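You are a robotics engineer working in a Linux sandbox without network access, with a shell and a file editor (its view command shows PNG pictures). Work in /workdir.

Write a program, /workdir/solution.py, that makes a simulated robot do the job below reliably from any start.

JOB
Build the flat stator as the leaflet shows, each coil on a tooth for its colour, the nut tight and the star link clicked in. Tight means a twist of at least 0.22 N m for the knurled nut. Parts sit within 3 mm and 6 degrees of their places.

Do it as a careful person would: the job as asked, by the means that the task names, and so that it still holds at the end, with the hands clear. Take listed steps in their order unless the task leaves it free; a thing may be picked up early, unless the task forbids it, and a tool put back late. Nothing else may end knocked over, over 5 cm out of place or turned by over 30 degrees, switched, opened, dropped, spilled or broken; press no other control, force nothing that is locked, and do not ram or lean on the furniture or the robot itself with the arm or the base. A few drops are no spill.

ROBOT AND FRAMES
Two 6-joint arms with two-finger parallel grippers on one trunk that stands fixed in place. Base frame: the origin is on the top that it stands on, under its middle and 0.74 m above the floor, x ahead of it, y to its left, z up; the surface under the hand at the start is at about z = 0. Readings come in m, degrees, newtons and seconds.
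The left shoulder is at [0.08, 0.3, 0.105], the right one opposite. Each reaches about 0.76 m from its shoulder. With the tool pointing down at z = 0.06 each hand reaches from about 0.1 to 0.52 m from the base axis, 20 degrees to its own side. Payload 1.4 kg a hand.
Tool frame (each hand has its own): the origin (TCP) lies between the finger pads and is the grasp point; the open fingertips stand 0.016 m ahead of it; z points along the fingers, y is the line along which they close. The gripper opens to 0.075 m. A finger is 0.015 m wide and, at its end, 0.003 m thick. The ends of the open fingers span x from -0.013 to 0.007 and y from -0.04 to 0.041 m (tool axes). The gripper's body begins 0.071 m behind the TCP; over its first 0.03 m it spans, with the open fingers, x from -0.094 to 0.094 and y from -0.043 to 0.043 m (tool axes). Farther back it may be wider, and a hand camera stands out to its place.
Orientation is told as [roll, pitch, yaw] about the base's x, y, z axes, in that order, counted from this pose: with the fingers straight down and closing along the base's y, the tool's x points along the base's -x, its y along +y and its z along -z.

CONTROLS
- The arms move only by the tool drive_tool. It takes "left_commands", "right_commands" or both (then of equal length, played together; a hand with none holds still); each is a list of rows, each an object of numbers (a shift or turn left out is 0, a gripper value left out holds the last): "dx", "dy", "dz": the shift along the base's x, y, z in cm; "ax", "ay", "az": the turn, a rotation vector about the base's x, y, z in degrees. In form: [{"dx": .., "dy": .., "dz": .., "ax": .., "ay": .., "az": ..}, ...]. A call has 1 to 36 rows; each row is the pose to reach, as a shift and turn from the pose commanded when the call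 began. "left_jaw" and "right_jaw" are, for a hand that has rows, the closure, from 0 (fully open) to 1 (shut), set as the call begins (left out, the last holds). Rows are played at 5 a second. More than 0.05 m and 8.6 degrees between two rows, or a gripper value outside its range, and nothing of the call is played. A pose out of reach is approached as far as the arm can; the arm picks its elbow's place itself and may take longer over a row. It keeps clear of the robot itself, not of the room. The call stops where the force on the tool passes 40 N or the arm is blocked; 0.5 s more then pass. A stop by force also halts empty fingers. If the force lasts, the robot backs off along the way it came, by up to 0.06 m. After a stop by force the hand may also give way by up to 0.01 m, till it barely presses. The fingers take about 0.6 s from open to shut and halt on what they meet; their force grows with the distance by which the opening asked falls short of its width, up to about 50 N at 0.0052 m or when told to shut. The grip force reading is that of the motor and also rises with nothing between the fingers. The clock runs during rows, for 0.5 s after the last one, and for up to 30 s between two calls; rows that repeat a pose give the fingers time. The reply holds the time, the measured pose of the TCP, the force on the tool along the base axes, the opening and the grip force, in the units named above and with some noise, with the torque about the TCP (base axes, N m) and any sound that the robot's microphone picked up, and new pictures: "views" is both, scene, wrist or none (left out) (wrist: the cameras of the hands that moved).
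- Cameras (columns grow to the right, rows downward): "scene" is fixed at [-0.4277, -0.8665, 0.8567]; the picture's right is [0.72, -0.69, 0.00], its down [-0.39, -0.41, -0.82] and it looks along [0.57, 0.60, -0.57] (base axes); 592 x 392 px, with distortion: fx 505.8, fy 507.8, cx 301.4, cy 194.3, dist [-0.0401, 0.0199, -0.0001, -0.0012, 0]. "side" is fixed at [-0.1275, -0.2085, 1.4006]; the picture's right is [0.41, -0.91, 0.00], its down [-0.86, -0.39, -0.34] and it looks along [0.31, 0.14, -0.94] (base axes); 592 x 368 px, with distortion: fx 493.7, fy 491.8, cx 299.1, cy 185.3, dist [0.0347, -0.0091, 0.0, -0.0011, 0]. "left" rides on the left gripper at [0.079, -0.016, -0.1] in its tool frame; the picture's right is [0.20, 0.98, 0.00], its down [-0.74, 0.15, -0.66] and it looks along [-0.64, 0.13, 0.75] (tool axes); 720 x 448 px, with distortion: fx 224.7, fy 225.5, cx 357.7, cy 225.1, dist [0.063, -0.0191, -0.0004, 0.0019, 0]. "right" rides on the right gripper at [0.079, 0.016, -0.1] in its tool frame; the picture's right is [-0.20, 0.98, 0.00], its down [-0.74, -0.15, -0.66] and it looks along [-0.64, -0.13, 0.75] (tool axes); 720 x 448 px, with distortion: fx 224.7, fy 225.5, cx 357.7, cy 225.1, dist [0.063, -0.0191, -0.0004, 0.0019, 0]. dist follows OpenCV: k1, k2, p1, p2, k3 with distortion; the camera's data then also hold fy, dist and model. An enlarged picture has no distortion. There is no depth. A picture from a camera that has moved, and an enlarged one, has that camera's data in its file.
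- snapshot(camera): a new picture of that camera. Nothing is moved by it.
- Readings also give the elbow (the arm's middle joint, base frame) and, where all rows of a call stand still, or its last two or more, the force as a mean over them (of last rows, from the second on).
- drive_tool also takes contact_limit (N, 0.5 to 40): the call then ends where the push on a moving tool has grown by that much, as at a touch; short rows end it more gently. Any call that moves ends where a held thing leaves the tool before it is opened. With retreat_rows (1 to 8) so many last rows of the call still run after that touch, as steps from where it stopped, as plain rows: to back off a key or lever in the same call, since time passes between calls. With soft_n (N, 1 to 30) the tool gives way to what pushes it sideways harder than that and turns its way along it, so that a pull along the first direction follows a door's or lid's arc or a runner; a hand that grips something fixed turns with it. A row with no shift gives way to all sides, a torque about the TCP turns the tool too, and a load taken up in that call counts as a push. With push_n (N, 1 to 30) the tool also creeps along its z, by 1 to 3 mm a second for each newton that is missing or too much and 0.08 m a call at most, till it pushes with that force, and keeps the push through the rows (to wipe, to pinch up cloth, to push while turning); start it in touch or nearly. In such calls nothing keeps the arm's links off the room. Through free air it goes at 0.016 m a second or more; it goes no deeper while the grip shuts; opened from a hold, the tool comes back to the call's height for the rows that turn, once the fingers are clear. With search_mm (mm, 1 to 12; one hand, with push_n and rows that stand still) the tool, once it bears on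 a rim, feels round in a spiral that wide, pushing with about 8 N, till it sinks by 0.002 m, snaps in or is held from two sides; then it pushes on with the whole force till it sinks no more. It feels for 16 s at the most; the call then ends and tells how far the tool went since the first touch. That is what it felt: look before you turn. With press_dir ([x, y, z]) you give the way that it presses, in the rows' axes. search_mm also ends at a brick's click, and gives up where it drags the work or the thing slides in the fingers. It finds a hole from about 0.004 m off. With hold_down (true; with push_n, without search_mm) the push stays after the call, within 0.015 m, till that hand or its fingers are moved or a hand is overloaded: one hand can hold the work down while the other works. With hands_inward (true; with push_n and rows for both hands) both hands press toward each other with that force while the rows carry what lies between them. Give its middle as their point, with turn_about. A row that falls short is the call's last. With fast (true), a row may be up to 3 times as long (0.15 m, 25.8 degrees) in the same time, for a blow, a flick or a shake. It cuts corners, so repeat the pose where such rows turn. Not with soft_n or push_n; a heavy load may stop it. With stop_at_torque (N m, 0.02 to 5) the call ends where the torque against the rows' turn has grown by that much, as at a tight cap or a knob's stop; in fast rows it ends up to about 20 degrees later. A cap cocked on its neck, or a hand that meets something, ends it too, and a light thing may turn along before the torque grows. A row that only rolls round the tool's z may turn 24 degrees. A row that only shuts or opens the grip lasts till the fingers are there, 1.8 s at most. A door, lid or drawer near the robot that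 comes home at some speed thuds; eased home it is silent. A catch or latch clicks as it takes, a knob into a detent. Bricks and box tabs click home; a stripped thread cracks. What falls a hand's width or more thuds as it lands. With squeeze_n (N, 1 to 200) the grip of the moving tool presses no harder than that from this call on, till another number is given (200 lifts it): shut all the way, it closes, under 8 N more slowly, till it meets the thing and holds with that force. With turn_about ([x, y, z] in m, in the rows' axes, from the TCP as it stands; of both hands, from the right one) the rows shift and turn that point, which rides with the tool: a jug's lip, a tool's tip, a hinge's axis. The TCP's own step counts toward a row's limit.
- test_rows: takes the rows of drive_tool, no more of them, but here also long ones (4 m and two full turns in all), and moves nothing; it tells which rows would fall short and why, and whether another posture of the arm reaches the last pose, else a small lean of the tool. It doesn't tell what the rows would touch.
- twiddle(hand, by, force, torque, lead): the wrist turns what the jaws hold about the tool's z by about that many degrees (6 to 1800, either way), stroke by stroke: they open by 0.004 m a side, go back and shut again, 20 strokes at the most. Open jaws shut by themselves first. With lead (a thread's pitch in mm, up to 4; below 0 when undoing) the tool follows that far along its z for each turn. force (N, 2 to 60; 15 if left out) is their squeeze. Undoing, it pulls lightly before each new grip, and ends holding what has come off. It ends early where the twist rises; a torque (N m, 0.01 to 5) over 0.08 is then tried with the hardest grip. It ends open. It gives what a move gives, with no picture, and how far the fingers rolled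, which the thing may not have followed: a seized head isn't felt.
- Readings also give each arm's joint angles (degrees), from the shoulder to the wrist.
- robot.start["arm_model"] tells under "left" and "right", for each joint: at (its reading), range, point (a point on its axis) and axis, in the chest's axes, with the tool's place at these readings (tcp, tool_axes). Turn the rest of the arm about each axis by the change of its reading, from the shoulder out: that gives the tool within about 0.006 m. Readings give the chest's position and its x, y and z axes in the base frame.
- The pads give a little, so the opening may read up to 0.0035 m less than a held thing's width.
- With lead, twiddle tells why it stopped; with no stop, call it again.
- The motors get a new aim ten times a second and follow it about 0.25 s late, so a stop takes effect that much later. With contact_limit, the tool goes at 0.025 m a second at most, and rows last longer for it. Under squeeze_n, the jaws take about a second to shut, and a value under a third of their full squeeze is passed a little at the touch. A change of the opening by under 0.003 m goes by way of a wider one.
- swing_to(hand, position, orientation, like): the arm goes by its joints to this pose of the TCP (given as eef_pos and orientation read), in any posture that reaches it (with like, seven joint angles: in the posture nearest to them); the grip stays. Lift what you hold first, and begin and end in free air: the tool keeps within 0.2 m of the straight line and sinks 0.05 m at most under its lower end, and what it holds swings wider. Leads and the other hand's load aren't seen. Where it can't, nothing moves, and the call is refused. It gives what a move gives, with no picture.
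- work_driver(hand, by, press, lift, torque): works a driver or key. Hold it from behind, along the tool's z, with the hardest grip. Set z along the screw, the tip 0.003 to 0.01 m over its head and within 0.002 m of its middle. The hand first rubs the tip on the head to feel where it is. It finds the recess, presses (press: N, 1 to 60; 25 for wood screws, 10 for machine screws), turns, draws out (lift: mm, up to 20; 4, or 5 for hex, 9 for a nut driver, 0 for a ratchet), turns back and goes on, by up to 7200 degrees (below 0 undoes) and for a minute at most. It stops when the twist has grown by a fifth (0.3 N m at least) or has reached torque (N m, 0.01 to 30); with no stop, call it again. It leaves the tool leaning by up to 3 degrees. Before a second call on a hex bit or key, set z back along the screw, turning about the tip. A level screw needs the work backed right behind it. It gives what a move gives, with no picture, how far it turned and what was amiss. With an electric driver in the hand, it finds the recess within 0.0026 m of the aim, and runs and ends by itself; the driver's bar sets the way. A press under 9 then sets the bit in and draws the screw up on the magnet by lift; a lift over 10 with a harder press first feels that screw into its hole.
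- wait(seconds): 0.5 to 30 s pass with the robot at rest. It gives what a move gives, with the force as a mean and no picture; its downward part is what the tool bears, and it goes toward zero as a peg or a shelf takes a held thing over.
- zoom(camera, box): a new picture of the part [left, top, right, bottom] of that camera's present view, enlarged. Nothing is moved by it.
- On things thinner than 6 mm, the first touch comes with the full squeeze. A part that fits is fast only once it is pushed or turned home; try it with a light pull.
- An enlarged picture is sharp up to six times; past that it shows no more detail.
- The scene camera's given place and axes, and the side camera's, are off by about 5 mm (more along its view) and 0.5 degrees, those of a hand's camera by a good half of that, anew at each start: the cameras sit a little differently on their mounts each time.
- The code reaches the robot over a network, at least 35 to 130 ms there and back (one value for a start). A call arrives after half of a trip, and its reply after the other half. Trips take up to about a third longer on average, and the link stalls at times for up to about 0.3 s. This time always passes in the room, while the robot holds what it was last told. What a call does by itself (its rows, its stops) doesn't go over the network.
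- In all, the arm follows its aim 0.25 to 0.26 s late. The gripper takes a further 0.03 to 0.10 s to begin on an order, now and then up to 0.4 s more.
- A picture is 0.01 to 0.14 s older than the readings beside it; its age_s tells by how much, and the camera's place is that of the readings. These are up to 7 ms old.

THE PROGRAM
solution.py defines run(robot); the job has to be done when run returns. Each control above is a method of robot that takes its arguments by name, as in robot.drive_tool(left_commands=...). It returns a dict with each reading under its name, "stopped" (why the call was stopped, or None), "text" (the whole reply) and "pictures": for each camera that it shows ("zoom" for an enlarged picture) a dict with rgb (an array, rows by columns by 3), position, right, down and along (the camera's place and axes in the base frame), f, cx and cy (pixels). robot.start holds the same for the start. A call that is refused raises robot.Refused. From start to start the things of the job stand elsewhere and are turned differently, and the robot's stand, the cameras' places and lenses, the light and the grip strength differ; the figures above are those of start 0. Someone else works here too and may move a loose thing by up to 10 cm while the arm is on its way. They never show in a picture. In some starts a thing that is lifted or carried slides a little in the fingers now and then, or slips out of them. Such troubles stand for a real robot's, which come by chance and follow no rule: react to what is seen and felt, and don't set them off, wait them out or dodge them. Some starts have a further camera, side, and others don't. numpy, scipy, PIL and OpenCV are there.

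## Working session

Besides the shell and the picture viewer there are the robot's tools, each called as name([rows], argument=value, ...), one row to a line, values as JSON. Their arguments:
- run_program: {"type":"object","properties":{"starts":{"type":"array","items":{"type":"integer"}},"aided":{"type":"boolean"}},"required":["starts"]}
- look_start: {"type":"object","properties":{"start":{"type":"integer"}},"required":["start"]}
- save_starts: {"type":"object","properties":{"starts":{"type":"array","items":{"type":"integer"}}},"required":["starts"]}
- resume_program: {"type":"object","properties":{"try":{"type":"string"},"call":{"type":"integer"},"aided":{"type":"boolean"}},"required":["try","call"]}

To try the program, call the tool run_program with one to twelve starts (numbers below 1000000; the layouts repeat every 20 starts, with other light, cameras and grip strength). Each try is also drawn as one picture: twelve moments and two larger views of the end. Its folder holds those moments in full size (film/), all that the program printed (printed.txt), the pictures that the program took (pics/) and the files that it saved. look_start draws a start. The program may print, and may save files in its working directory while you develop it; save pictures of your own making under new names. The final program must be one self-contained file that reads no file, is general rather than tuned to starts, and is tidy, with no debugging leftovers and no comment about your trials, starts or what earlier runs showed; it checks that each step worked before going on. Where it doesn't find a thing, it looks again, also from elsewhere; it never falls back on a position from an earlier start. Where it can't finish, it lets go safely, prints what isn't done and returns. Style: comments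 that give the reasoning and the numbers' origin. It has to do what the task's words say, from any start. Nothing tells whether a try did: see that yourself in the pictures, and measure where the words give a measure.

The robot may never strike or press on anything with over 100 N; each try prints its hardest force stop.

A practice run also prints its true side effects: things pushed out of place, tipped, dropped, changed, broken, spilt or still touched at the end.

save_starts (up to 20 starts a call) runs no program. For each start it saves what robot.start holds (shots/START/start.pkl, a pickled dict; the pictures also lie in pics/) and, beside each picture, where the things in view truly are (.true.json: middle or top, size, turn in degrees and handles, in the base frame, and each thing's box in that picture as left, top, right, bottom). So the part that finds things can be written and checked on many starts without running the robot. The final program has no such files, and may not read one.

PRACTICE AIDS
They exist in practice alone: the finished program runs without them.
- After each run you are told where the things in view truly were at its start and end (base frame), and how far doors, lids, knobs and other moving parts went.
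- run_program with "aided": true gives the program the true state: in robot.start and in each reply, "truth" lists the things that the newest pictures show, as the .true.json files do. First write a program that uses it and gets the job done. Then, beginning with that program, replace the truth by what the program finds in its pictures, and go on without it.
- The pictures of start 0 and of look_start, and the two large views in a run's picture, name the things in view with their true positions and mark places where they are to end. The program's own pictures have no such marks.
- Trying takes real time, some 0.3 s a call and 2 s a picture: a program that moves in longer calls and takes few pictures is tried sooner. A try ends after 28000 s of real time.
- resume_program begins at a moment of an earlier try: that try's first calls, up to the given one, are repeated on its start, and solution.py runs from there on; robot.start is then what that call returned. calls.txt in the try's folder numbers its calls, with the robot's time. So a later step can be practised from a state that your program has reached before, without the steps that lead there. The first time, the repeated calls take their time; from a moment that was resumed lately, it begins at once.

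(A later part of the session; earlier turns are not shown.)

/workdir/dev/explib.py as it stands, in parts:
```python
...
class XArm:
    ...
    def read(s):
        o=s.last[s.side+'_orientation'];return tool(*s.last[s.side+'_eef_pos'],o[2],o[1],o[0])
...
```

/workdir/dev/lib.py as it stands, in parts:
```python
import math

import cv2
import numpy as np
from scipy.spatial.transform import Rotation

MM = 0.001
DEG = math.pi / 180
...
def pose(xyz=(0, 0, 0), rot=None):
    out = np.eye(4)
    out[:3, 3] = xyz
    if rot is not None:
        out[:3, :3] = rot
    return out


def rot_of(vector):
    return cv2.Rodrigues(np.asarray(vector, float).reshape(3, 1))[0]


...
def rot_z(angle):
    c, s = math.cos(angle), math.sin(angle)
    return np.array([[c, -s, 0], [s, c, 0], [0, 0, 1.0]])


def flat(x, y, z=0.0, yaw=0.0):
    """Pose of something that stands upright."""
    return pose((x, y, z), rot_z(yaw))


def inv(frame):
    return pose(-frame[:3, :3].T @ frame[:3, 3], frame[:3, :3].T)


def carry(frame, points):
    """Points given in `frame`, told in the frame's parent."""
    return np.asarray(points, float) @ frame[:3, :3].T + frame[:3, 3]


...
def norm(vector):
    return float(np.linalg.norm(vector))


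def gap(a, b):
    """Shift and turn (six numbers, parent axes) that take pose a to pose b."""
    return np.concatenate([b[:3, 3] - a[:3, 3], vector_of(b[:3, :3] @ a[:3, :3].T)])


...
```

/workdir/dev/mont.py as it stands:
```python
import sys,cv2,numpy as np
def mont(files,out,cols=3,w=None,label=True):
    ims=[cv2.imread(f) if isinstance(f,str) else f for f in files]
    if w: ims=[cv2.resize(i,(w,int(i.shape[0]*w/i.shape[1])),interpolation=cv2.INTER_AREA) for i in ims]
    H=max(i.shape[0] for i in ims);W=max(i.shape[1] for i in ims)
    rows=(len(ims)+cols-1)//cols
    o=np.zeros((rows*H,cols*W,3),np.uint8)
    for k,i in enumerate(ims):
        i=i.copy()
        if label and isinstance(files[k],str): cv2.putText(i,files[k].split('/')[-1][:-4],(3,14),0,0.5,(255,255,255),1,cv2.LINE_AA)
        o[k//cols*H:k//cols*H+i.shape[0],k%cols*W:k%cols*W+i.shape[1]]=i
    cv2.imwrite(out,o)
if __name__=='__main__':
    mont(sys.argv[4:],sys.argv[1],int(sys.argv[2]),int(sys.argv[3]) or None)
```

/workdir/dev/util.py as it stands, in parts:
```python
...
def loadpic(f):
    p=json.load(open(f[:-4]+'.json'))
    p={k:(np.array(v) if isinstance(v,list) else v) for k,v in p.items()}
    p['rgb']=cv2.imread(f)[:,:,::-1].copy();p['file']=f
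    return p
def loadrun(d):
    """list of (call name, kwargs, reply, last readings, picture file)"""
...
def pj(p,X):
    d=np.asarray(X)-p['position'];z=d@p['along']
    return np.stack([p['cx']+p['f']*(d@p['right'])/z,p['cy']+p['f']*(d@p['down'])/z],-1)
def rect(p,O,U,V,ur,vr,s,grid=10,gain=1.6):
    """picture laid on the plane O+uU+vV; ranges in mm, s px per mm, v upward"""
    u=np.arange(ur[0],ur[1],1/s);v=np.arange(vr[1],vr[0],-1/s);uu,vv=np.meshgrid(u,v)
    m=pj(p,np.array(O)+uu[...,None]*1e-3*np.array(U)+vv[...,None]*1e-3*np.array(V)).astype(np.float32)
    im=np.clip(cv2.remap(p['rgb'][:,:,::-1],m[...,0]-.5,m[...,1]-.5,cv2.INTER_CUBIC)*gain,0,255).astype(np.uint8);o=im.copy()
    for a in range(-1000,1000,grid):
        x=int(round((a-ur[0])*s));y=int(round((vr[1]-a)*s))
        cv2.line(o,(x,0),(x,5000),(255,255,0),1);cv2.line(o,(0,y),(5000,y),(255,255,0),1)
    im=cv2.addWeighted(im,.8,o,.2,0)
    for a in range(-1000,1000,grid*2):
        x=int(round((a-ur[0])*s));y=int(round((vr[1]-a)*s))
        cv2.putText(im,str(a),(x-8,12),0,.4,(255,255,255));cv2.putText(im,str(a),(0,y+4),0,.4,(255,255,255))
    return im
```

View /workdir/dev/m.png

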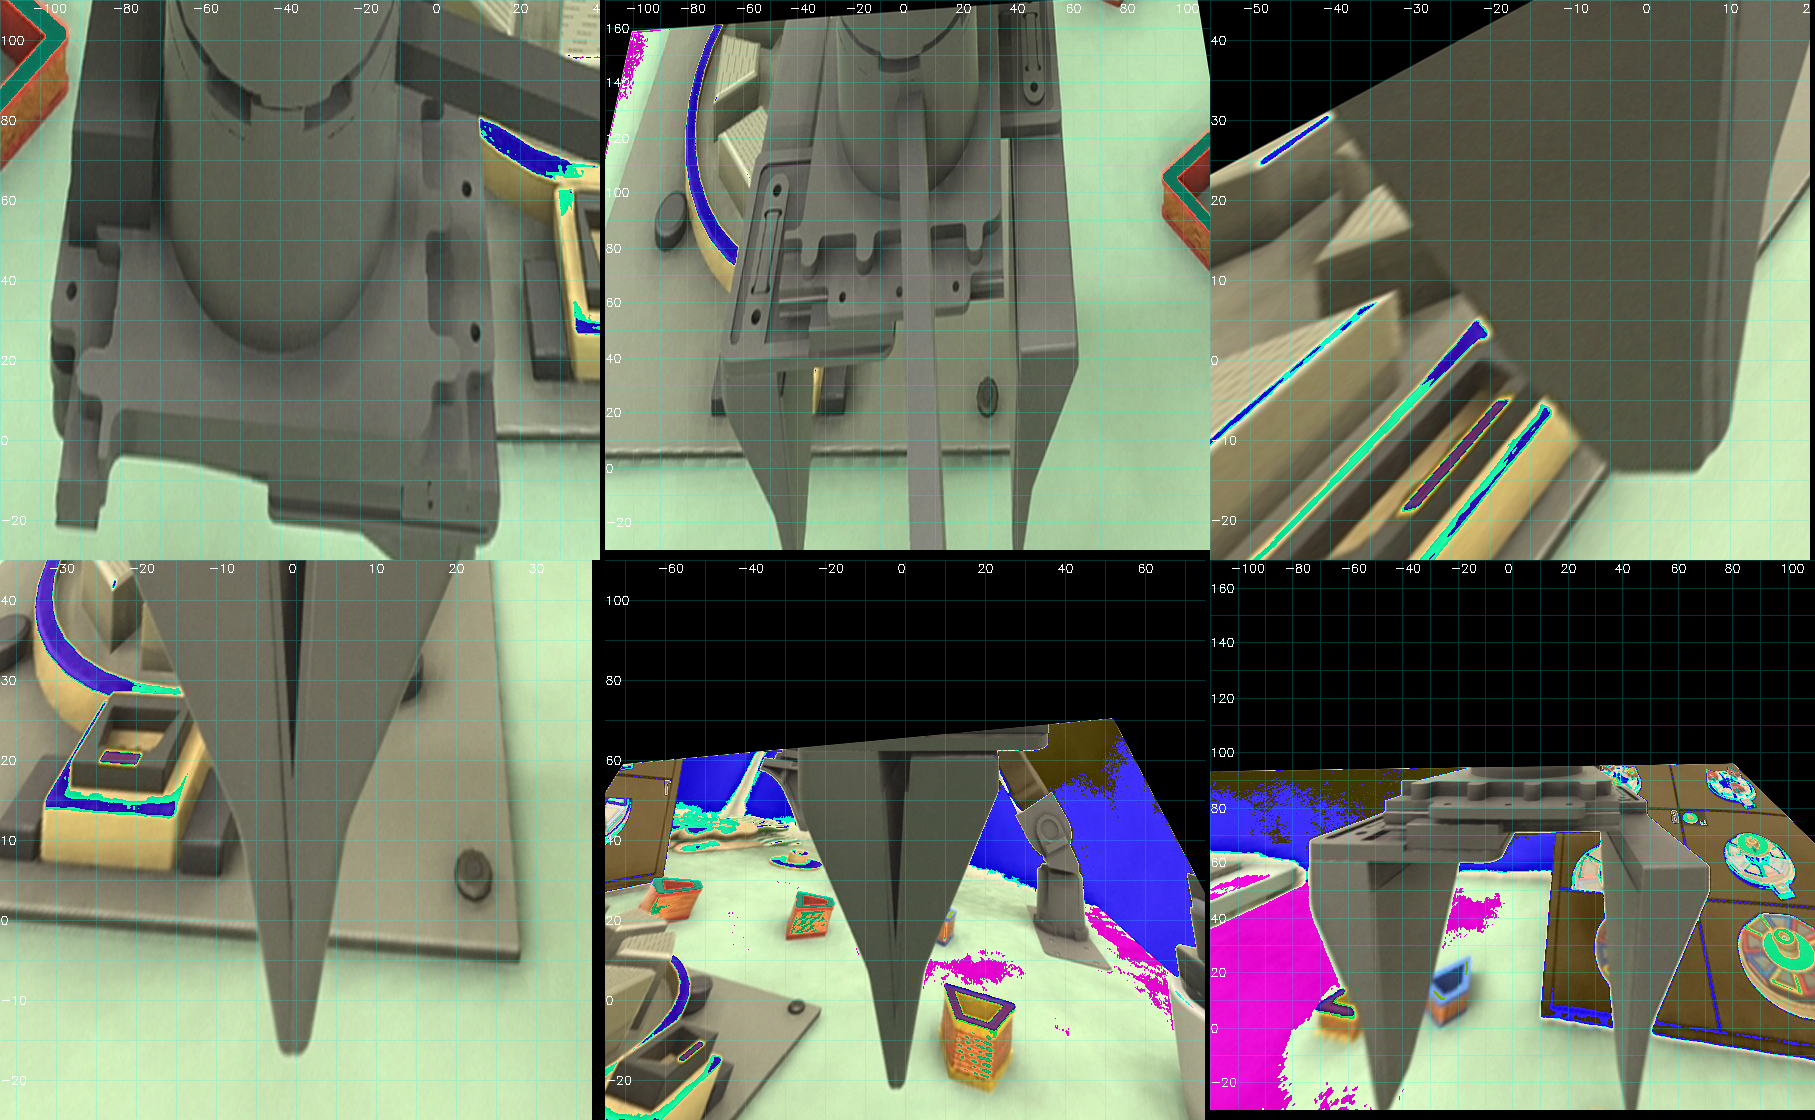

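```bash
cd /workdir; sed -i 's/cv2.INTER_CUBIC)\*gain/cv2.INTER_CUBIC)*float(gain)/' dev/util.py; cat > src/c_shapes.py <<'E'


# ----------------------------------------------------------------- shapes
# A thing is located by fitting its edges to a picture. Each edge has a key:
# weights for red, green and blue whose sum is higher on the thing's side of
# the edge than on anything that may lie behind it.

LIGHTER = (0.33, 0.33, 0.33)
DARKER = (-0.33, -0.33, -0.33)
TANNER = (0.8, 0.0, -0.8)
LESS_TAN = (-0.8, 0.0, 0.6)
LESS_GREEN = (0.8, -0.9, 0.0)
GREENER = (-0.8, 0.8, -0.15)
YELLOWER = (0.3, 0.5, -0.8)
REDDER = (0.7, -0.7, 0.0)
BLUER = (-0.6, -0.1, 0.7)
UP = np.array([0, 0, 1.0])


def circle(radius, corners=36, centre=(0, 0)):
    angles = np.arange(corners) * 2 * math.pi / corners
    return np.column_stack([np.cos(angles), np.sin(angles)]) * radius + centre


def trapezium(x0, x1, half0, half1):
    """Outline from x0 to x1, with these half widths at its two ends."""
    return np.array([[x0, -half0], [x1, -half1], [x1, half1], [x0, half0]], float)


def at_height(outline, z):
    return np.column_stack([outline, np.full(len(outline), z)])


def lump(points):
    """The planes (normal, offset) that bound the convex hull of some points."""
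    return np.unique(ConvexHull(points).equations.round(7), axis=0)


def placed(lumps, frame):
    back = inv(frame)
    return [planes @ back for planes in lumps]


class Shape:
    """Edge points to look for and convex lumps that hide them; built in mm, kept in m."""

    def __init__(self, spacing):
        self.spacing = spacing
        self.rows = np.zeros((0, 15))
        self.names = np.zeros(0, str)
        self.lumps = []

    def edge(self, name, start, end, face, other, key, trim=0.0):
        """An edge with its face on the left. It shows while both normals point to the camera."""
        start, end = np.asarray(start, float), np.asarray(end, float)
        length = norm(end - start)
        along = (end - start) / length
        count = max(1, round((length - 2 * trim) / self.spacing))
        steps = trim + (np.arange(count) + 0.5) / count * (length - 2 * trim)
        rows = [np.concatenate([(start + s * along) * MM, along, face, other, key]) for s in steps]
        self.rows = np.vstack([self.rows, rows])
        self.names = np.append(self.names, [name] * count)

    def loop(self, name, outline, z, far=None, near=None, foot=None, trim=0.0):
        """Edges of upright walls round an outline (anticlockwise; clockwise for a hole).

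        Keys are given for the top edge where its wall is turned away (far), where
        the wall shows (near), and for the lower end of a wall that shows (foot).
        """
        points = at_height(outline, z)
        for a, b in zip(points, np.roll(points, -1, axis=0)):
            wall = np.cross(b - a, UP) / norm(b - a)
            if far:
                self.edge(name, a, b, UP, -wall, far, trim)
            if near:
                self.edge(name, a, b, UP, wall, near, trim)
            if foot:
                self.edge(name, b, a, wall, wall, foot, trim)

    def corners(self, name, outline, z0, z1, key):
        """The upright edges of a prism, where they are its silhouette."""
        low, high = at_height(outline, z0), at_height(outline, z1)
        walls = np.cross(np.roll(low, -1, axis=0) - low, UP)
        walls /= np.linalg.norm(walls, axis=1, keepdims=True)
        for i, wall in enumerate(walls):
            self.edge(name, high[i], low[i], wall, -walls[i - 1], key)
            self.edge(name, low[i], high[i], walls[i - 1], -wall, key)

    def solid(self, outline, z0, z1):
        self.lumps.append(lump(np.vstack([at_height(outline, z0), at_height(outline, z1)]) * MM))


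# Sizes in mm, measured in enlarged pictures of the parts taken from many sides.
# The core's frame stands on the bench under the stud, with the socket toward -x.
# A loose part's frame is in the middle of its underside.

CORE = SimpleNamespace(
    rim_out=77.0, rim_in=72.0, rim_top=19.0, rim_foot=4.5, floor=12.0,
    tooth_in=41.0, tooth_out=62.0, tooth_half_in=7.3, tooth_half_out=14.9, tooth_top=31.5,
    stud=5.5, stud_top=58.5,
    plate_near=-113.0, plate_far=94.0, plate_half=104.5, plate_top=4.0,
    block_near=-104.0, block_half=18.0, block_top=19.0,
    socket_near=-102.0, socket_far=-82.0, socket_half=12.8, socket_top=26.0,
    mark_near=-102.0, mark_far=-98.5, mark_half=5.0, mark_top=26.2)
COIL = SimpleNamespace(
    inner=-17.0, outer=17.0, half_inner=11.8, half_outer=24.2, height=20.0, flange=1.5, foot=0.0,
    hole_inner=-11.6, hole_outer=11.6, hole_half_inner=8.0, hole_half_outer=16.4)
DISC = SimpleNamespace(radius=38.0, thickness=3.0, hub=13.0, hub_top=12.2, height=15.0, hole=6.0)
NUT = SimpleNamespace(radius=16.7, height=14.0, hole=6.2)
LINK = SimpleNamespace(half_x=10.0, half_y=13.0, plug=7.0, height=23.6,
                       mark_near=-10.3, mark_far=-6.5, mark_half=5.0, mark_top=24.2, mark_foot=8.0)
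COIL_KEYS = {"red": REDDER, "yellow": YELLOWER, "blue": BLUER}


def tooth_angle(tooth):
    """Teeth are counted anticlockwise from the one beside the socket."""
    return math.pi + tooth * 40 * DEG


def core_shape():
    c, shape = CORE, Shape(3.0)
    shape.loop("rim", circle(c.rim_out), c.rim_top, far=TANNER, near=LIGHTER)
    shape.loop("rim foot", circle(c.rim_out), c.rim_foot, foot=TANNER)
    shape.loop("rim inside", circle(c.rim_in)[::-1], c.rim_top, far=TANNER)
    shape.solid(circle(c.rim_out - 0.6, 18), c.rim_foot + 0.5, c.rim_top - 0.5)
    outline = trapezium(c.tooth_in, c.tooth_out, c.tooth_half_in, c.tooth_half_out)
    for tooth in range(9):
        turned = outline @ rot_z(tooth_angle(tooth))[:2, :2].T
        shape.loop("tooth", turned, c.tooth_top, far=LIGHTER, trim=1.5)
        shape.solid(turned, c.floor, c.tooth_top - 0.5)
    shape.solid(circle(c.stud + 1, 8), c.floor, c.stud_top + 1)
    plate = trapezium(c.plate_near, c.plate_far, c.plate_half, c.plate_half)
    shape.spacing = 8.0
    shape.loop("plate", plate, c.plate_top, far=LESS_GREEN, trim=2)
    shape.spacing = 1.5
    block = trapezium(c.block_near, -c.rim_out, c.block_half, c.block_half)
    shape.solid(block, c.rim_foot, c.block_top - 0.5)
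    socket = trapezium(c.socket_near, c.socket_far, c.socket_half, c.socket_half)
    shape.loop("socket", socket, c.socket_top, far=DARKER, trim=1)
    shape.loop("socket foot", socket, c.block_top, foot=LESS_TAN, trim=1)
    shape.solid(socket, c.block_top + 0.5, c.socket_top - 0.5)
    mark = trapezium(c.mark_near, c.mark_far, c.mark_half, c.mark_half)
    shape.spacing = 0.8
    shape.loop("mark", mark, c.mark_top, far=YELLOWER, near=YELLOWER, trim=0.6)
    return shape


def coil_shape(colour):
    c, shape, key = COIL, Shape(1.2), COIL_KEYS[colour]
    outline = trapezium(c.inner, c.outer, c.half_inner, c.half_outer)
    hole = trapezium(c.hole_inner, c.hole_outer, c.hole_half_inner, c.hole_half_outer)
    lit = tuple(np.add(key, LIGHTER) * 0.7)       # the hole's walls have the top's colour, in shade
    shape.loop("top", outline, c.height, far=key, trim=2.5)
    shape.loop("flange", outline, c.height - c.flange, foot=key, trim=2.5)
    shape.loop("hole", hole[::-1], c.height, far=lit, near=lit, trim=1.2)
    shape.loop("foot", outline, c.foot, foot=key, trim=2.5)
    shape.solid(outline * 0.98, 0.5, c.height - 0.5)
    return shape


def disc_shape():
    d, shape = DISC, Shape(2.0)
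    shape.loop("top", circle(d.radius, 72), d.thickness, far=TANNER, near=LIGHTER)
    shape.loop("hole", circle(d.hole)[::-1], d.height, far=LIGHTER, near=LIGHTER)
    shape.loop("hub", circle(d.hub), d.hub_top + 2, near=LIGHTER)
    shape.solid(circle(d.radius - 0.3, 18), 0, d.thickness - 0.3)
    shape.solid(circle(d.hub - 0.3, 12), 0, d.height - 0.5)
    return shape


def nut_shape():
    n, shape = NUT, Shape(1.5)
    shape.loop("top", circle(n.radius, 72), n.height, far=TANNER, near=REDDER)
    shape.loop("foot", circle(n.radius, 72), 0, foot=YELLOWER)
    shape.loop("hole", circle(n.hole)[::-1], n.height, far=LIGHTER, near=LIGHTER)
    shape.solid(circle(n.radius - 0.3, 12), 0.5, n.height - 0.5)
    return shape


def link_shape():
    k, shape = LINK, Shape(1.0)
    body = trapezium(-k.half_x, k.half_x, k.half_y, k.half_y)
    shape.loop("top", body, k.height, far=GREENER, trim=1.5)
    shape.loop("foot", body, k.plug, foot=GREENER, trim=1.5)
    shape.corners("corner", body - np.sign(body) * 0.3, k.plug + 1.5, k.height - 1.5, GREENER)
    shape.spacing = 0.5
    mark = at_height(trapezium(k.mark_near, k.mark_far, k.mark_half, k.mark_half), k.mark_top)
    front, drop = np.array([-1.0, 0, 0]), UP * (k.mark_top - k.mark_foot)
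    for a, b in zip(mark, mark[1:]):
        shape.edge("mark", a, b, UP, UP, TANNER, 0.6)
    shape.edge("mark", mark[3], mark[0], UP, -front, TANNER, 0.6)
    shape.spacing = 1.0
    stripe = [mark[3], mark[3] - drop, mark[0] - drop, mark[0]]
    for a, b in zip(stripe, stripe[1:]):
        shape.edge("stripe", a, b, front, front, TANNER, 0.8)
    shape.solid(body * 0.94, k.plug + 0.5, k.height - 0.5)
    return shape


# One finger in the tool's frame (mm): height z, from x to x, and thickness. It is
# a thin blade up to 11 mm behind the TCP and a thick wedge from there on.
FINGER = [(16, -5, 7, 2.2), (11, -9, 9.5, 3), (-11, -26, 11, 6.5), (-55, -62, 13, 26), (-75, -94, 13, 28)]


def finger_points(width, sections):
    """Corner points (m) of the finger on the +y side."""
    return np.array([[x, width / MM / 2 + y, z] for z, x0, x1, thick in sections
                     for x in (x0, x1) for y in (0, thick)]) * MM


@functools.lru_cache(maxsize=None)
def hand_lumps(width_mm):
    """What the hand hides from its own camera, with a margin of 1.2 mm."""
    margin = np.array([[1, 1, 1], [1, -1, 1], [-1, 1, 1], [-1, -1, 1]]) * 1.2 * MM
    lumps = [lump(np.array([[x, y, z] for x in (-96, 15) for y in (-70, 70) for z in (-56, -200)]) * MM)]
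    for sections in (FINGER[:3], FINGER[2:]):
        points = (finger_points(width_mm * MM, sections)[:, None] + margin).reshape(-1, 3)
        lumps += [lump(points), lump(points * [1, -1, 1])]
    return lumps
E
cat > src/d_vision.py <<'E'


# --------------------------------------------------------------- pictures

class Picture:
    """A picture without lens distortion. Poses handed to it are in the camera's frame."""

    def __init__(self, data, gains=(1, 1, 1)):
        rgb = np.ascontiguousarray(data["rgb"])
        self.f, self.centre = data["f"], np.array([data["cx"], data["cy"]]) - 0.5
        if data.get("dist") is not None:
            plain = np.array([[self.f, 0, self.centre[0]], [0, self.f, self.centre[1]], [0, 0, 1]])
            lens = plain.copy()
            lens[1, 1] = data["fy"]
            maps = cv2.initUndistortRectifyMap(lens, np.asarray(data["dist"], float), None, plain,
                                               rgb.shape[1::-1], cv2.CV_32FC1)
            rgb = cv2.remap(rgb, *maps, cv2.INTER_LINEAR, borderMode=cv2.BORDER_REPLICATE)
        self.rgb = rgb.astype(np.float32) * np.float32(gains)
        self.size = np.array(rgb.shape[1::-1])
        axes = Rotation.from_matrix(np.column_stack([data["right"], data["down"], data["along"]]))
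        self.place = pose(data["position"], axes.as_matrix())

    def pixels(self, points):
        return self.centre + self.f * points[..., :2] / np.maximum(points[..., 2:], 1e-3)

    def shows(self, pixels, border=3):
        return ((pixels >= border) & (pixels <= self.size - 1 - border)).all(axis=-1)

    def colours(self, pixels):
        pixels = pixels.astype(np.float32)
        return cv2.remap(self.rgb, pixels[..., 0], pixels[..., 1], cv2.INTER_LINEAR,
                         borderMode=cv2.BORDER_REPLICATE)


def hidden(points, lumps):
    """Which points have one of the lumps between them and the camera."""
    out = np.zeros(len(points), bool)
    for planes in lumps:
        slope = points @ planes[:, :3].T
        slope[slope == 0] = 1e-12
        cut = -planes[:, 3] / slope
        enter = np.where(slope < 0, cut, 0).max(axis=1, initial=0)
        leave = np.where(slope > 0, cut, 1).min(axis=1, initial=0.999)
        out |= enter < leave
    return out


def edges_in_view(picture, shape, frame, blockers):
    """Numbers of the shape's edge points that the picture should show."""
    rows, eye = shape.rows, inv(frame)[:3, 3]
    sight = eye - rows[:, :3]
    sight /= np.linalg.norm(sight, axis=1, keepdims=True)
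    points = carry(frame, rows[:, :3])
    facing = ((sight * rows[:, 6:9]).sum(1) > 0.12) & ((sight * rows[:, 9:12]).sum(1) > 0.0)
    chosen = np.flatnonzero(facing & (points[:, 2] > 0.02) & picture.shows(picture.pixels(points)))
    return chosen[~hidden(points[chosen], placed(shape.lumps, frame) + list(blockers))]


def edge_geometry(picture, rows, frame):
    """Pixels, outward normals in the picture, and how far a step of the pose moves each along its normal."""
    points = carry(frame, rows[:, :3])
    pixels = picture.pixels(points)
    along = picture.pixels(points + rows[:, 3:6] @ frame[:3, :3].T * 1e-4) - pixels
    along /= np.linalg.norm(along, axis=1, keepdims=True) + 1e-12
    normals = np.column_stack([-along[:, 1], along[:, 0]])
    depth = points[:, 2:]
    pull = np.hstack([normals, -(normals * points[:, :2]).sum(1, keepdims=True) / depth]) * picture.f / depth
    pull = pull @ frame[:3, :3]
    return pixels, normals, np.hstack([pull, np.cross(rows[:, :3], pull)])


def edge_profiles(picture, pixels, normals, keys, reach):
    """How sharply the key falls at each whole pixel from -reach to reach along the normal."""
    steps = np.arange(-reach - 2, reach + 3)[None, :, None] * normals[:, None]
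    along = normals[:, None, ::-1] * [1, -1]
    colours = sum(picture.colours(pixels[:, None] + steps + along * s) for s in (-2, -1, 0, 1, 2)) / 5
    level = (colours * keys[:, None]).sum(axis=2)
    return (2 * (level[:, 1:-3] - level[:, 3:-1]) + level[:, :-4] - level[:, 4:]) / 8


EDGE_MIN = 1.2      # grey levels a pixel; the grain gives about a third of this


def nearest_edges(picture, pixels, normals, keys, reach):
    """Offset (pixels) and strength of the best edge near each point; strength 0 where there is none."""
    fall = edge_profiles(picture, pixels, normals, keys, reach + 1)
    before, here, after = fall[:, :-2], fall[:, 1:-1], fall[:, 2:]
    steps = np.arange(-reach, reach + 1)
    peaks = np.where((here >= before) & (here > after) & (here > EDGE_MIN), here, 0)
    best = np.arange(len(pixels)), np.argmax(np.sqrt(peaks) * np.exp(-0.7 * (steps / reach) ** 2), axis=1)
    curve = np.minimum(before[best] - 2 * here[best] + after[best], -1e-6)
    return steps[best[1]] + np.clip(0.5 * (before[best] - after[best]) / curve, -1, 1), peaks[best]


def nudged(frame, step):
    """The pose after a step of six numbers in its own axes."""
    return frame @ pose(step[:3], rot_of(step[3:]))


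def own_gap(a, b):
    return gap(np.eye(4), inv(a) @ b)


def spread(shift_mm, height_mm, tilt_deg, turn_deg):
    """How far a pose may be off, in the thing's own axes."""
    return np.array([shift_mm * MM, shift_mm * MM, height_mm * MM, tilt_deg * DEG, tilt_deg * DEG, turn_deg * DEG])


def fit_shape(picture, shape, frame, doubt, reach, blockers=(), expected=None):
    """Pull a pose onto the edges in the picture, looking at first `reach` pixels to each side.

    `doubt` ties it loosely to the expected pose. The result tells the pose, the
    share of the edge points in view that were found, their number, and how well
    each way of moving is pinned (the inverse of the covariance).
    """
    expected = frame if expected is None else expected
    tie = np.diag(doubt ** -2.0)
    reaches = [3, 2, 2]
    while reaches[0] < reach:
        reaches.insert(0, min(math.ceil(reaches[0] * 1.5), math.ceil(reach)))
    for span in reaches[:1] + reaches:
        rows = shape.rows[edges_in_view(picture, shape, frame, blockers)]
        if len(rows) < 12:
            return SimpleNamespace(pose=frame, share=0.0, found=0, firmness=np.zeros((6, 6)))
        pixels, normals, slopes = edge_geometry(picture, rows, frame)
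        offsets, strengths = nearest_edges(picture, pixels, normals, rows[:, 12:], span)
        # Neighbouring points err together, so all of them count as 40 at the most.
        trust = np.minimum(strengths / 5, 1) * min(1, 40 / len(rows))
        scale, step = max(0.4, span / 5), np.zeros(6)
        for _ in range(4):
            weights = trust / (scale ** 2 + (offsets - slopes @ step) ** 2)
            firmness = slopes.T @ (slopes * weights[:, None])
            step = np.linalg.solve(firmness + tie, slopes.T @ (weights * offsets) + tie @ own_gap(frame, expected))
        frame = nudged(frame, step)
    slack = max(1.0, 0.35 * MM * picture.f / frame[2, 3])
    found = (strengths > 0) & (abs(offsets - slopes @ step) < slack)
    return SimpleNamespace(pose=frame, share=float(found.mean()), found=int(found.sum()), firmness=firmness)


def slide_shape(picture, shape, frame, reach, blockers=()):
    """The pose slid across the picture, by up to `reach` pixels, to where most of its edges meet one."""
    rows = shape.rows[edges_in_view(picture, shape, frame, blockers)]
    if len(rows) < 12:
        return frame
    rows = rows[::math.ceil(len(rows) / 200)]
    pixels, normals, _ = edge_geometry(picture, rows, frame)
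    stride = max(1.0, reach / 16)
    line = np.arange(-16, 17) * stride
    line = line[abs(line) <= reach]
    shifts = np.stack(np.meshgrid(line, line), axis=-1).reshape(-1, 2)
    middle, across = pixels[:, None] + shifts, normals[:, None] * (1 + stride)
    fall = ((picture.colours(middle - across) - picture.colours(middle + across)) * rows[:, None, 12:]).sum(2)
    shift = shifts[np.argmax(np.clip(fall, -10, 25).sum(axis=0))]
    middle = pixels.mean(axis=0) - picture.centre
    rays = [np.append(p, picture.f) / math.hypot(*p, picture.f) for p in (middle, middle + shift)]
    return pose(rot=rot_of(np.cross(*rays))) @ frame
E
python3 - <<'E'
s=open('/workdir/src/a_geom.py').read()
s=s.replace("import math\n","import functools\nimport math\nfrom types import SimpleNamespace\n").replace("from scipy.spatial.transform","from scipy.spatial import ConvexHull\nfrom scipy.spatial.transform")
open('/workdir/src/a_geom.py','w').write(s)
E
cat > dev/mklib.sh <<'E'
#!/bin/bash
cd /workdir; cat src/[a-y]_*.py > dev/lib.py
E
chmod +x dev/mklib.sh; dev/mklib.sh
cat >> dev/util.py <<'E'
def draw(pic,items,scale=1,gain=1.3,im=None):
    import lib
    if im is None: im=cv2.resize(np.clip(pic.rgb[:,:,::-1]*gain,0,255).astype(np.uint8),None,fx=scale,fy=scale,interpolation=cv2.INTER_CUBIC)
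    for shape,frame,bl in items:
        rows=shape.rows[lib.edges_in_view(pic,shape,frame,bl)]
        if not len(rows): continue
        px,n,_=lib.edge_geometry(pic,rows,frame);o,s=lib.nearest_edges(pic,px,n,rows[:,12:],2)
        for p,a,b in zip(px,o,s):
            cv2.circle(im,tuple(int(v) for v in np.round(((p+.5)*scale-.5)*16)),14,(0,255,0) if b>0 and abs(a)<1 else (255,0,255),-1,cv2.LINE_AA,4)
    return im
def cam_nom(side):
    import lib
    s=1 if side=='right' else -1
    r=np.array([-0.2028*s,0.9792,0]);a=np.array([-0.6432,-0.1332*s,0.754]);a/=lib.norm(a);r-=a*(a@r);r/=lib.norm(r)
    return lib.pose((0.0785,0.0163*s,-0.1005),np.array([r,np.cross(a,r),a]).T)
E
cat > dev/core0.py <<'E'
from util import *;from lib import *
import time
S=core_shape();print(len(S.rows))
out=[];ims=[]
for d in ['006_start2','006_start22','006_start10']:
    R=loadrun('../runs/'+d);c=[t for t in R[0][2]['truth'] if t['name']=='stator core'][0]['centre'];W=flat(c[0]+0.0135,c[1])
    sh=[]
    for i,(n,kw,r,last,f) in enumerate(R):
        if n!='zoom' or kw['camera'] not in('left','right'): continue
        p=loadpic(f)
        if p['f']>500: continue
        side=kw['camera'];pic=Picture(p);bl=placed(hand_lumps(round(last[side+'_width']*1000)),inv(cam_nom(side)))
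        F0=inv(pic.place)@W
        F=slide_shape(pic,S,F0,50,bl)
        fits=[fit_shape(pic,S,F@flat(0,0,0,a*DEG),spread(15,15,5,5),rr,bl) for a in (-4,0,4) for rr in (10,20)]
        ft=max(fits,key=lambda x:x.share)
        out.append(dict(run=d,i=i,file=f,side=side,last=last,pose=ft.pose,W=W,bl=bl));sh.append(ft.share)
        if len(out)%70==5: ims.append(draw(pic,[(S,ft.pose,bl)]))
    print(d,np.percentile(sh,[0,10,50,100]))
pickle.dump(out,open('core_views.pkl','wb'));mont(ims[:6],'m.png',2)
E
cd dev; rm m.png; time python3 core0.py
```

```text
1071
006_start2 [0.48 0.56 0.6  0.88]
006_start22 [0.45 0.55 0.58 0.89]
006_start10 [0.34 0.54 0.63 0.87]
real	1m9.757s
user	1m9.105s
sys	0m0.680s
```

View /workdir/dev/m.png

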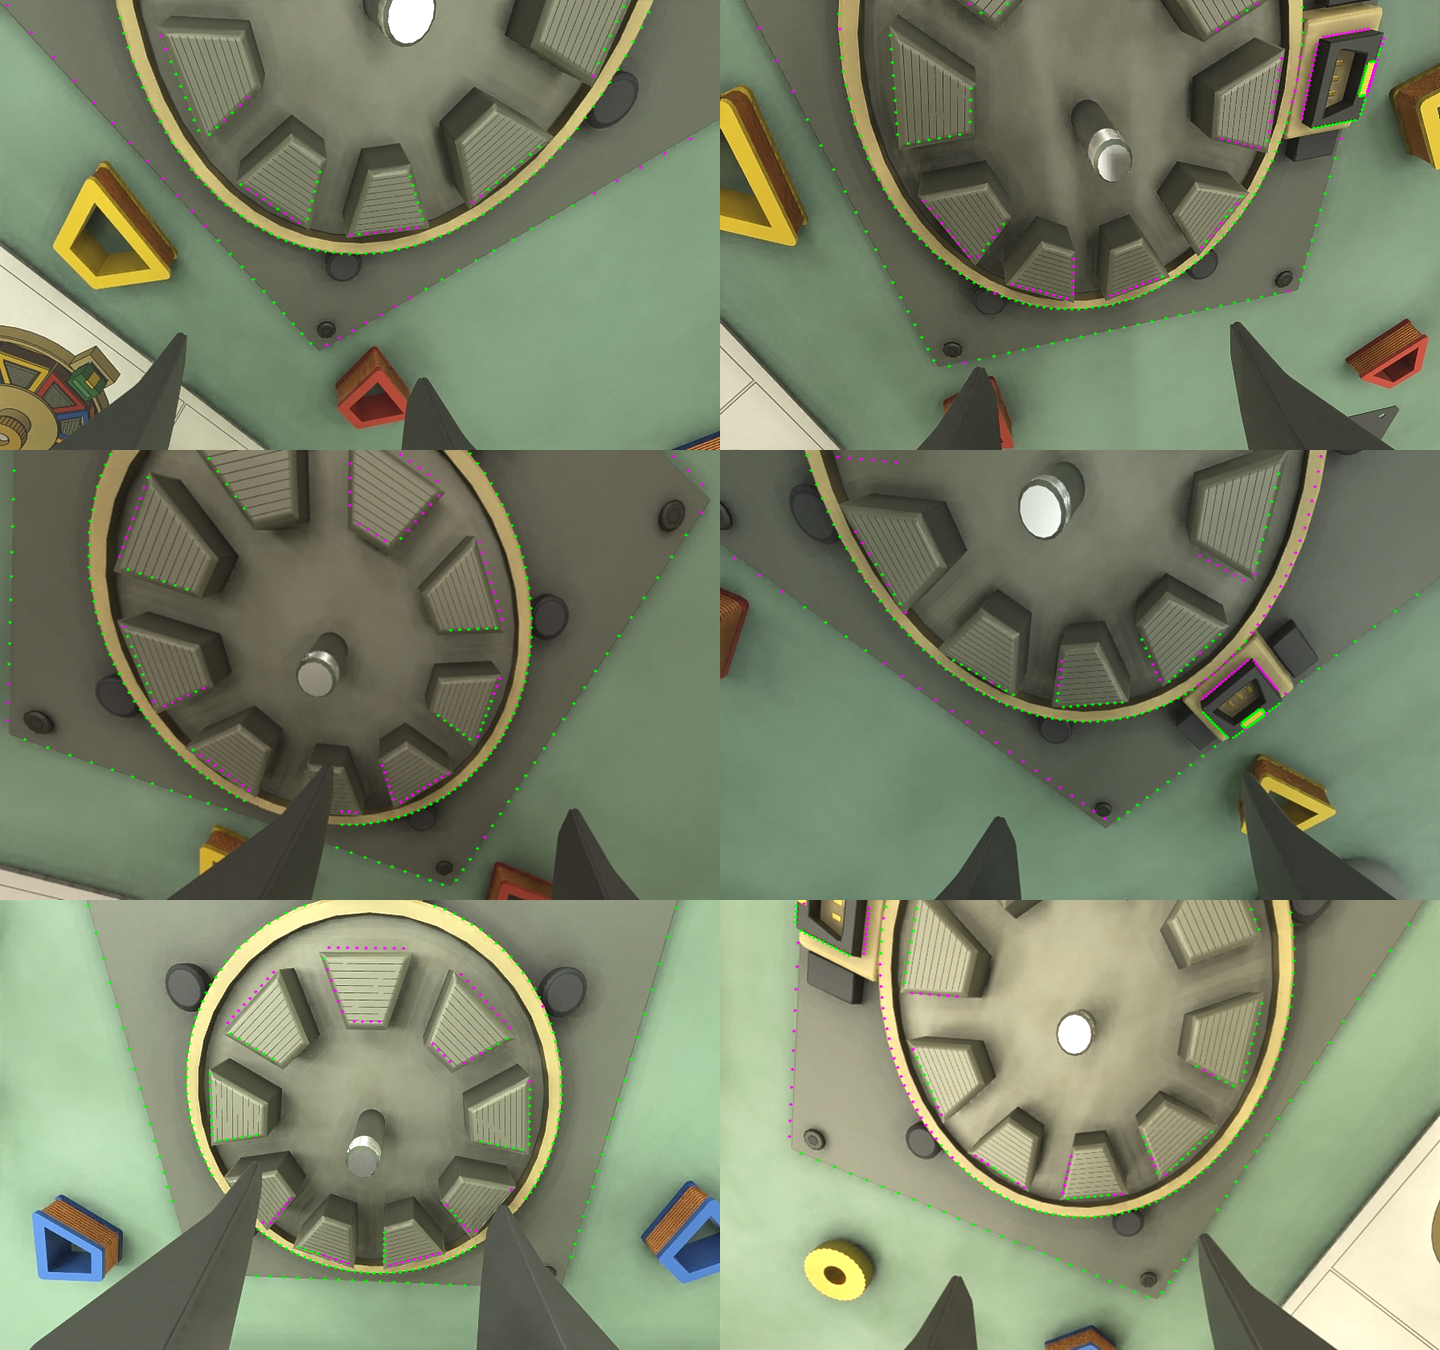

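```bash
cd /workdir; python3 - <<'E'
s=open('/workdir/src/c_shapes.py').read()
s=s.replace('''    def corners(self''','''    def chamfer(self, name, outline, z, inset, rise, far=None, near=None, trim=0.0):
        """Edges of a chamfer that rises inward from walls that end at z."""
        low, high = at_height(outline, z), at_height(shrunk(outline, inset), z + rise)
        for i in range(len(low)):
            a, b = low[i - 1], low[i]
            wall = np.cross(b - a, UP) / norm(b - a)
            slope = (wall * rise + UP * inset) / math.hypot(rise, inset)
            if near:
                self.edge(name, a, b, slope, wall, near, trim)
            if far:
                self.edge(name, a, b, slope, -wall, far, trim)
                self.edge(name, high[i - 1], high[i], UP, -slope, far, trim)

    def corners(self''')
s=s.replace('''def at_height(''','''def shrunk(outline, by):
    """The outline with each of its sides moved inward."""
    sides = np.roll(outline, -1, axis=0) - outline
    inward = sides[:, ::-1] * [-1, 1] / np.linalg.norm(sides, axis=1, keepdims=True)
    before = np.roll(inward, 1, axis=0)
    return outline + by * (inward + before) / (1 + (inward * before).sum(1, keepdims=True))


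def at_height(''')
s=s.replace('c.rim_top, far=TANNER)\n','c.rim_top, far=TANNER, near=TANNER)\n')
s=s.replace('shape.loop("tooth", turned, c.tooth_top, far=LIGHTER, trim=1.5)\n        shape.solid(turned, c.floor, c.tooth_top - 0.5)','shape.chamfer("tooth", turned, c.tooth_wall, c.tooth_inset, c.tooth_rise, LIGHTER, LIGHTER, 1.5)\n        shape.solid(turned, c.floor, c.tooth_wall - 0.1)')
s=s.replace('tooth_in=41.0, tooth_out=62.0, tooth_half_in=7.3, tooth_half_out=14.9, tooth_top=31.5,','tooth_in=40.0, tooth_out=62.0, tooth_half_in=7.5, tooth_half_out=15.5,\n    tooth_wall=30.0, tooth_inset=1.2, tooth_rise=1.2,')
open('/workdir/src/c_shapes.py','w').write(s)
E
dev/mklib.sh
cat > dev/ba.py <<'E'
from util import *;from lib import *
def ba(views,P,build,fixed,reaches=(5,4,4,3,3,2,2,2),prior=1.5,doubt=None):
    names=[k for k in vars(P) if k not in fixed];p0=np.array([getattr(P,k) for k in names])
    for v in views:
        if 'pic' not in v: v['raw']=loadpic(v['file'])
    for reach in reaches:
        S=build();D=[]
        for k in names:
            a=getattr(P,k)
            for e in (1e-3,-1e-3):
                setattr(P,k,a+e);r=build().rows;setattr(P,k,a)
                if r.shape==S.rows.shape: break
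            D.append((r[:,:3]-S.rows[:,:3])/e)
        D=np.array(D);H=np.eye(len(names))/prior**2;g=H@(p0-[getattr(P,k) for k in names]);keep=[];res=[]
        for v in views:
            pic=v.get('pic') or Picture(v['raw']);F=v['pose'];idx=edges_in_view(pic,S,F,v['bl']);rows=S.rows[idx]
            px,n,J=edge_geometry(pic,rows,F);o,s=nearest_edges(pic,px,n,rows[:,12:],reach)
            K=(D[:,idx]*J[None,:,:3]).sum(2).T;sc=max(.4,reach/4);w=np.minimum(s/5,1)/(sc**2+o**2)*0.2
            A=J.T@(J*w[:,None])+np.eye(6)*1e-3;B=J.T@(K*w[:,None]);b=J.T@(w*o)
            if doubt is not None: tie=np.diag(doubt**-2.);A=A+tie;b=b+tie@own_gap(F,v['expected'])
            Ai=np.linalg.inv(A)
            H+=K.T@(K*w[:,None])-B.T@Ai@B;g+=K.T@(w*o)-B.T@Ai@b;keep.append((Ai,B,b));res.append((idx,o,s,np.linalg.norm(J[:,:3],axis=1)))
        dp=np.linalg.solve(H,g)
        for k,d in zip(names,dp): setattr(P,k,getattr(P,k)+d)
        for v,(Ai,B,b) in zip(views,keep): v['pose']=nudged(v['pose'],Ai@(b-B@dp))
    sd=np.sqrt(np.diag(np.linalg.inv(H)))
    print(', '.join(f'{k}={getattr(P,k):.2f}({e:.2f})' for k,e in zip(names,sd)))
    idx,o,s,sc=[np.concatenate(x) for x in zip(*res)]
    for nm in sorted(set(S.names)):
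        m=S.names[idx]==nm
        if m.any(): ok=m&(s>0);print(f'  {nm}: n {m.sum()} found {np.mean((s[m]>0)&(abs(o[m])<1)):.2f} mean {o[ok].mean():.2f} mad {np.median(abs(o[ok]))*1.48:.2f} str {np.median(s[m]):.1f}')
    for v in views: v.pop('raw',None)
    return S,idx,o,s,sc
E
cat > dev/core1.py <<'E'
from ba import *
V=pickle.load(open('core_views.pkl','rb'))
U=[v for k,v in enumerate(V) if k==0 or abs(np.array(v['last'][v['side']+'_eef_pos'])-V[k-1]['last'][v['side']+'_eef_pos']).max()>0.005]
print(len(U))
S,idx,o,s,sc=ba(U,CORE,core_shape,['rim_out','plate_top','floor','stud','stud_top','block_near','block_half'],(6,5,5,4,4,4,3,3,3,2,2,2))
for nm in ('rim','rim inside','rim foot'):
    m=(S.names[idx]==nm)&(s>0)&(abs(o)<1.5);a=np.arctan2(S.rows[idx[m],1],S.rows[idx[m],0]);r=o[m]/sc[m]*1000
    sp=[(round(abs(np.mean(r*np.exp(1j*k*a)))*2,3),k,round(np.angle(np.mean(r*np.exp(1j*k*a)))/DEG)) for k in range(1,73)];print(nm,sorted(sp)[-5:])
pickle.dump(V,open('core_views.pkl','wb'))
E
cd dev; time python3 core1.py
```

```text
221
rim_in=72.15(0.01), rim_top=20.36(0.04), rim_foot=4.51(1.46), tooth_in=39.75(0.01), tooth_out=60.97(0.01), tooth_half_in=6.47(0.01), tooth_half_out=14.13(0.01), tooth_wall=35.42(0.05), tooth_inset=0.63(0.03), tooth_rise=2.28(0.06), plate_near=-112.01(0.03), plate_far=95.27(0.03), plate_half=105.14(0.02), block_top=21.56(0.24), socket_near=-100.77(0.03), socket_far=-81.65(0.02), socket_half=12.61(0.02), socket_top=27.49(0.07), mark_near=-100.50(0.02), mark_far=-97.73(0.02), mark_half=5.10(0.02), mark_top=27.69(0.05)
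  mark: n 2595 found 0.98 mean 0.03 mad 0.18 str 20.4
  plate: n 12131 found 0.97 mean 0.01 mad 0.21 str 3.5
  rim: n 23019 found 0.88 mean -0.01 mad 0.42 str 10.0
  rim foot: n 274 found 0.00 mean -0.44 mad 2.63 str 0.0
  rim inside: n 21171 found 0.95 mean -0.04 mad 0.37 str 8.3
  socket: n 3293 found 0.79 mean 0.16 mad 0.16 str 16.2
  socket foot: n 2040 found 0.01 mean 0.16 mad 1.27 str 0.0
  tooth: n 33462 found 0.57 mean 0.06 mad 0.98 str 8.0
rim [(np.float64(0.027), 10, -165), (np.float64(0.03), 3, 13), (np.float64(0.064), 1, -121), (np.float64(0.068), 40, 1), (np.float64(0.093), 36, -180)]
rim inside [(np.float64(0.013), 64, 0), (np.float64(0.014), 2, -132), (np.float64(0.045), 1, -136), (np.float64(0.072), 40, -178), (np.float64(0.084), 36, 0)]
rim foot [(np.float64(0.482), 68, 135), (np.float64(0.482), 69, -56), (np.float64(0.482), 70, 113), (np.float64(0.482), 71, -78), (np.float64(0.482), 72, 90)]
real	0m24.210s
user	0m23.835s
sys	0m0.424s
```

```bash
cd /workdir; python3 - <<'E'
import re
s=open('/workdir/src/c_shapes.py').read()
s=s.replace('circle(c.rim_out)','circle(c.rim_out, 40)').replace('circle(c.rim_in)','circle(c.rim_in, 40)')
open('/workdir/src/c_shapes.py','w').write(s)
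E
cat >> dev/ba.py <<'E'
def store(name,P,path='/workdir/src/c_shapes.py'):
    import re
    s=open(path).read();i=s.index(name+' = SimpleNamespace(');j=s.index(')',i);t=s[i:j]
    for k,v in vars(P).items(): t=re.sub(r'\b'+k+r'=[-\d.]+',f'{k}={round(float(v),2)}',t)
    open(path,'w').write(s[:i]+t+s[j:])
E
dev/mklib.sh; cat > dev/core2.py <<'E'
from ba import *
vars(CORE).update(rim_in=72.15,rim_top=20.4,tooth_in=39.75,tooth_out=61,tooth_half_in=6.5,tooth_half_out=14.1,tooth_wall=35.4,tooth_inset=.63,tooth_rise=2.3,plate_near=-112,plate_far=95.2,plate_half=105.1,socket_near=-100.8,socket_far=-81.65,socket_half=12.6,socket_top=27.5,mark_near=-100.5,mark_far=-97.7,mark_top=27.7)
store('CORE',CORE)
S=core_shape();R=loadrun('../runs/003_start15');W=flat(0.3685,-0.1);out=[];ims=[]
for i,(n,kw,r,last,f) in enumerate(R):
    if n!='zoom' or kw['camera']!='right' or i>26: continue
    p=loadpic(f);pic=Picture(p);bl=placed(hand_lumps(75),inv(cam_nom('right')))
    if p['f']>500: continue
    F=slide_shape(pic,S,inv(pic.place)@W,50,bl)
    ft=max([fit_shape(pic,S,F@flat(0,0,0,a*DEG),spread(15,15,5,5),rr,bl) for a in (-4,0,4) for rr in (10,20)],key=lambda x:x.share)
    out.append(dict(run='003_start15',i=i,file=f,side='right',last=last,pose=ft.pose,W=W,bl=bl));print(f,ft.share)
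pickle.dump(out,open('core_views3.pkl','wb'))
a=draw(pic,[(S,ft.pose,bl)],2,1.6)[:620]
pic=Picture(loadpic(out[2]['file']));b=draw(pic,[(S,out[2]['pose'],bl)],3,1.6)[:500,500:1940]
cv2.imwrite('m.png',np.vstack([a,b]))
E
cd dev; rm m.png; python3 core2.py
```

```text
../runs/003_start15/pics/004_zoom.png 0.7919463087248322
../runs/003_start15/pics/007_zoom.png 0.7820224719101123
../runs/003_start15/pics/011_zoom.png 0.6573426573426573
../runs/003_start15/pics/014_zoom.png 0.7380530973451327
../runs/003_start15/pics/017_zoom.png 0.6909090909090909
../runs/003_start15/pics/021_zoom.png 0.694980694980695
../runs/003_start15/pics/024_zoom.png 0.6859344894026975
../runs/003_start15/pics/027_zoom.png 0.6865384615384615
```

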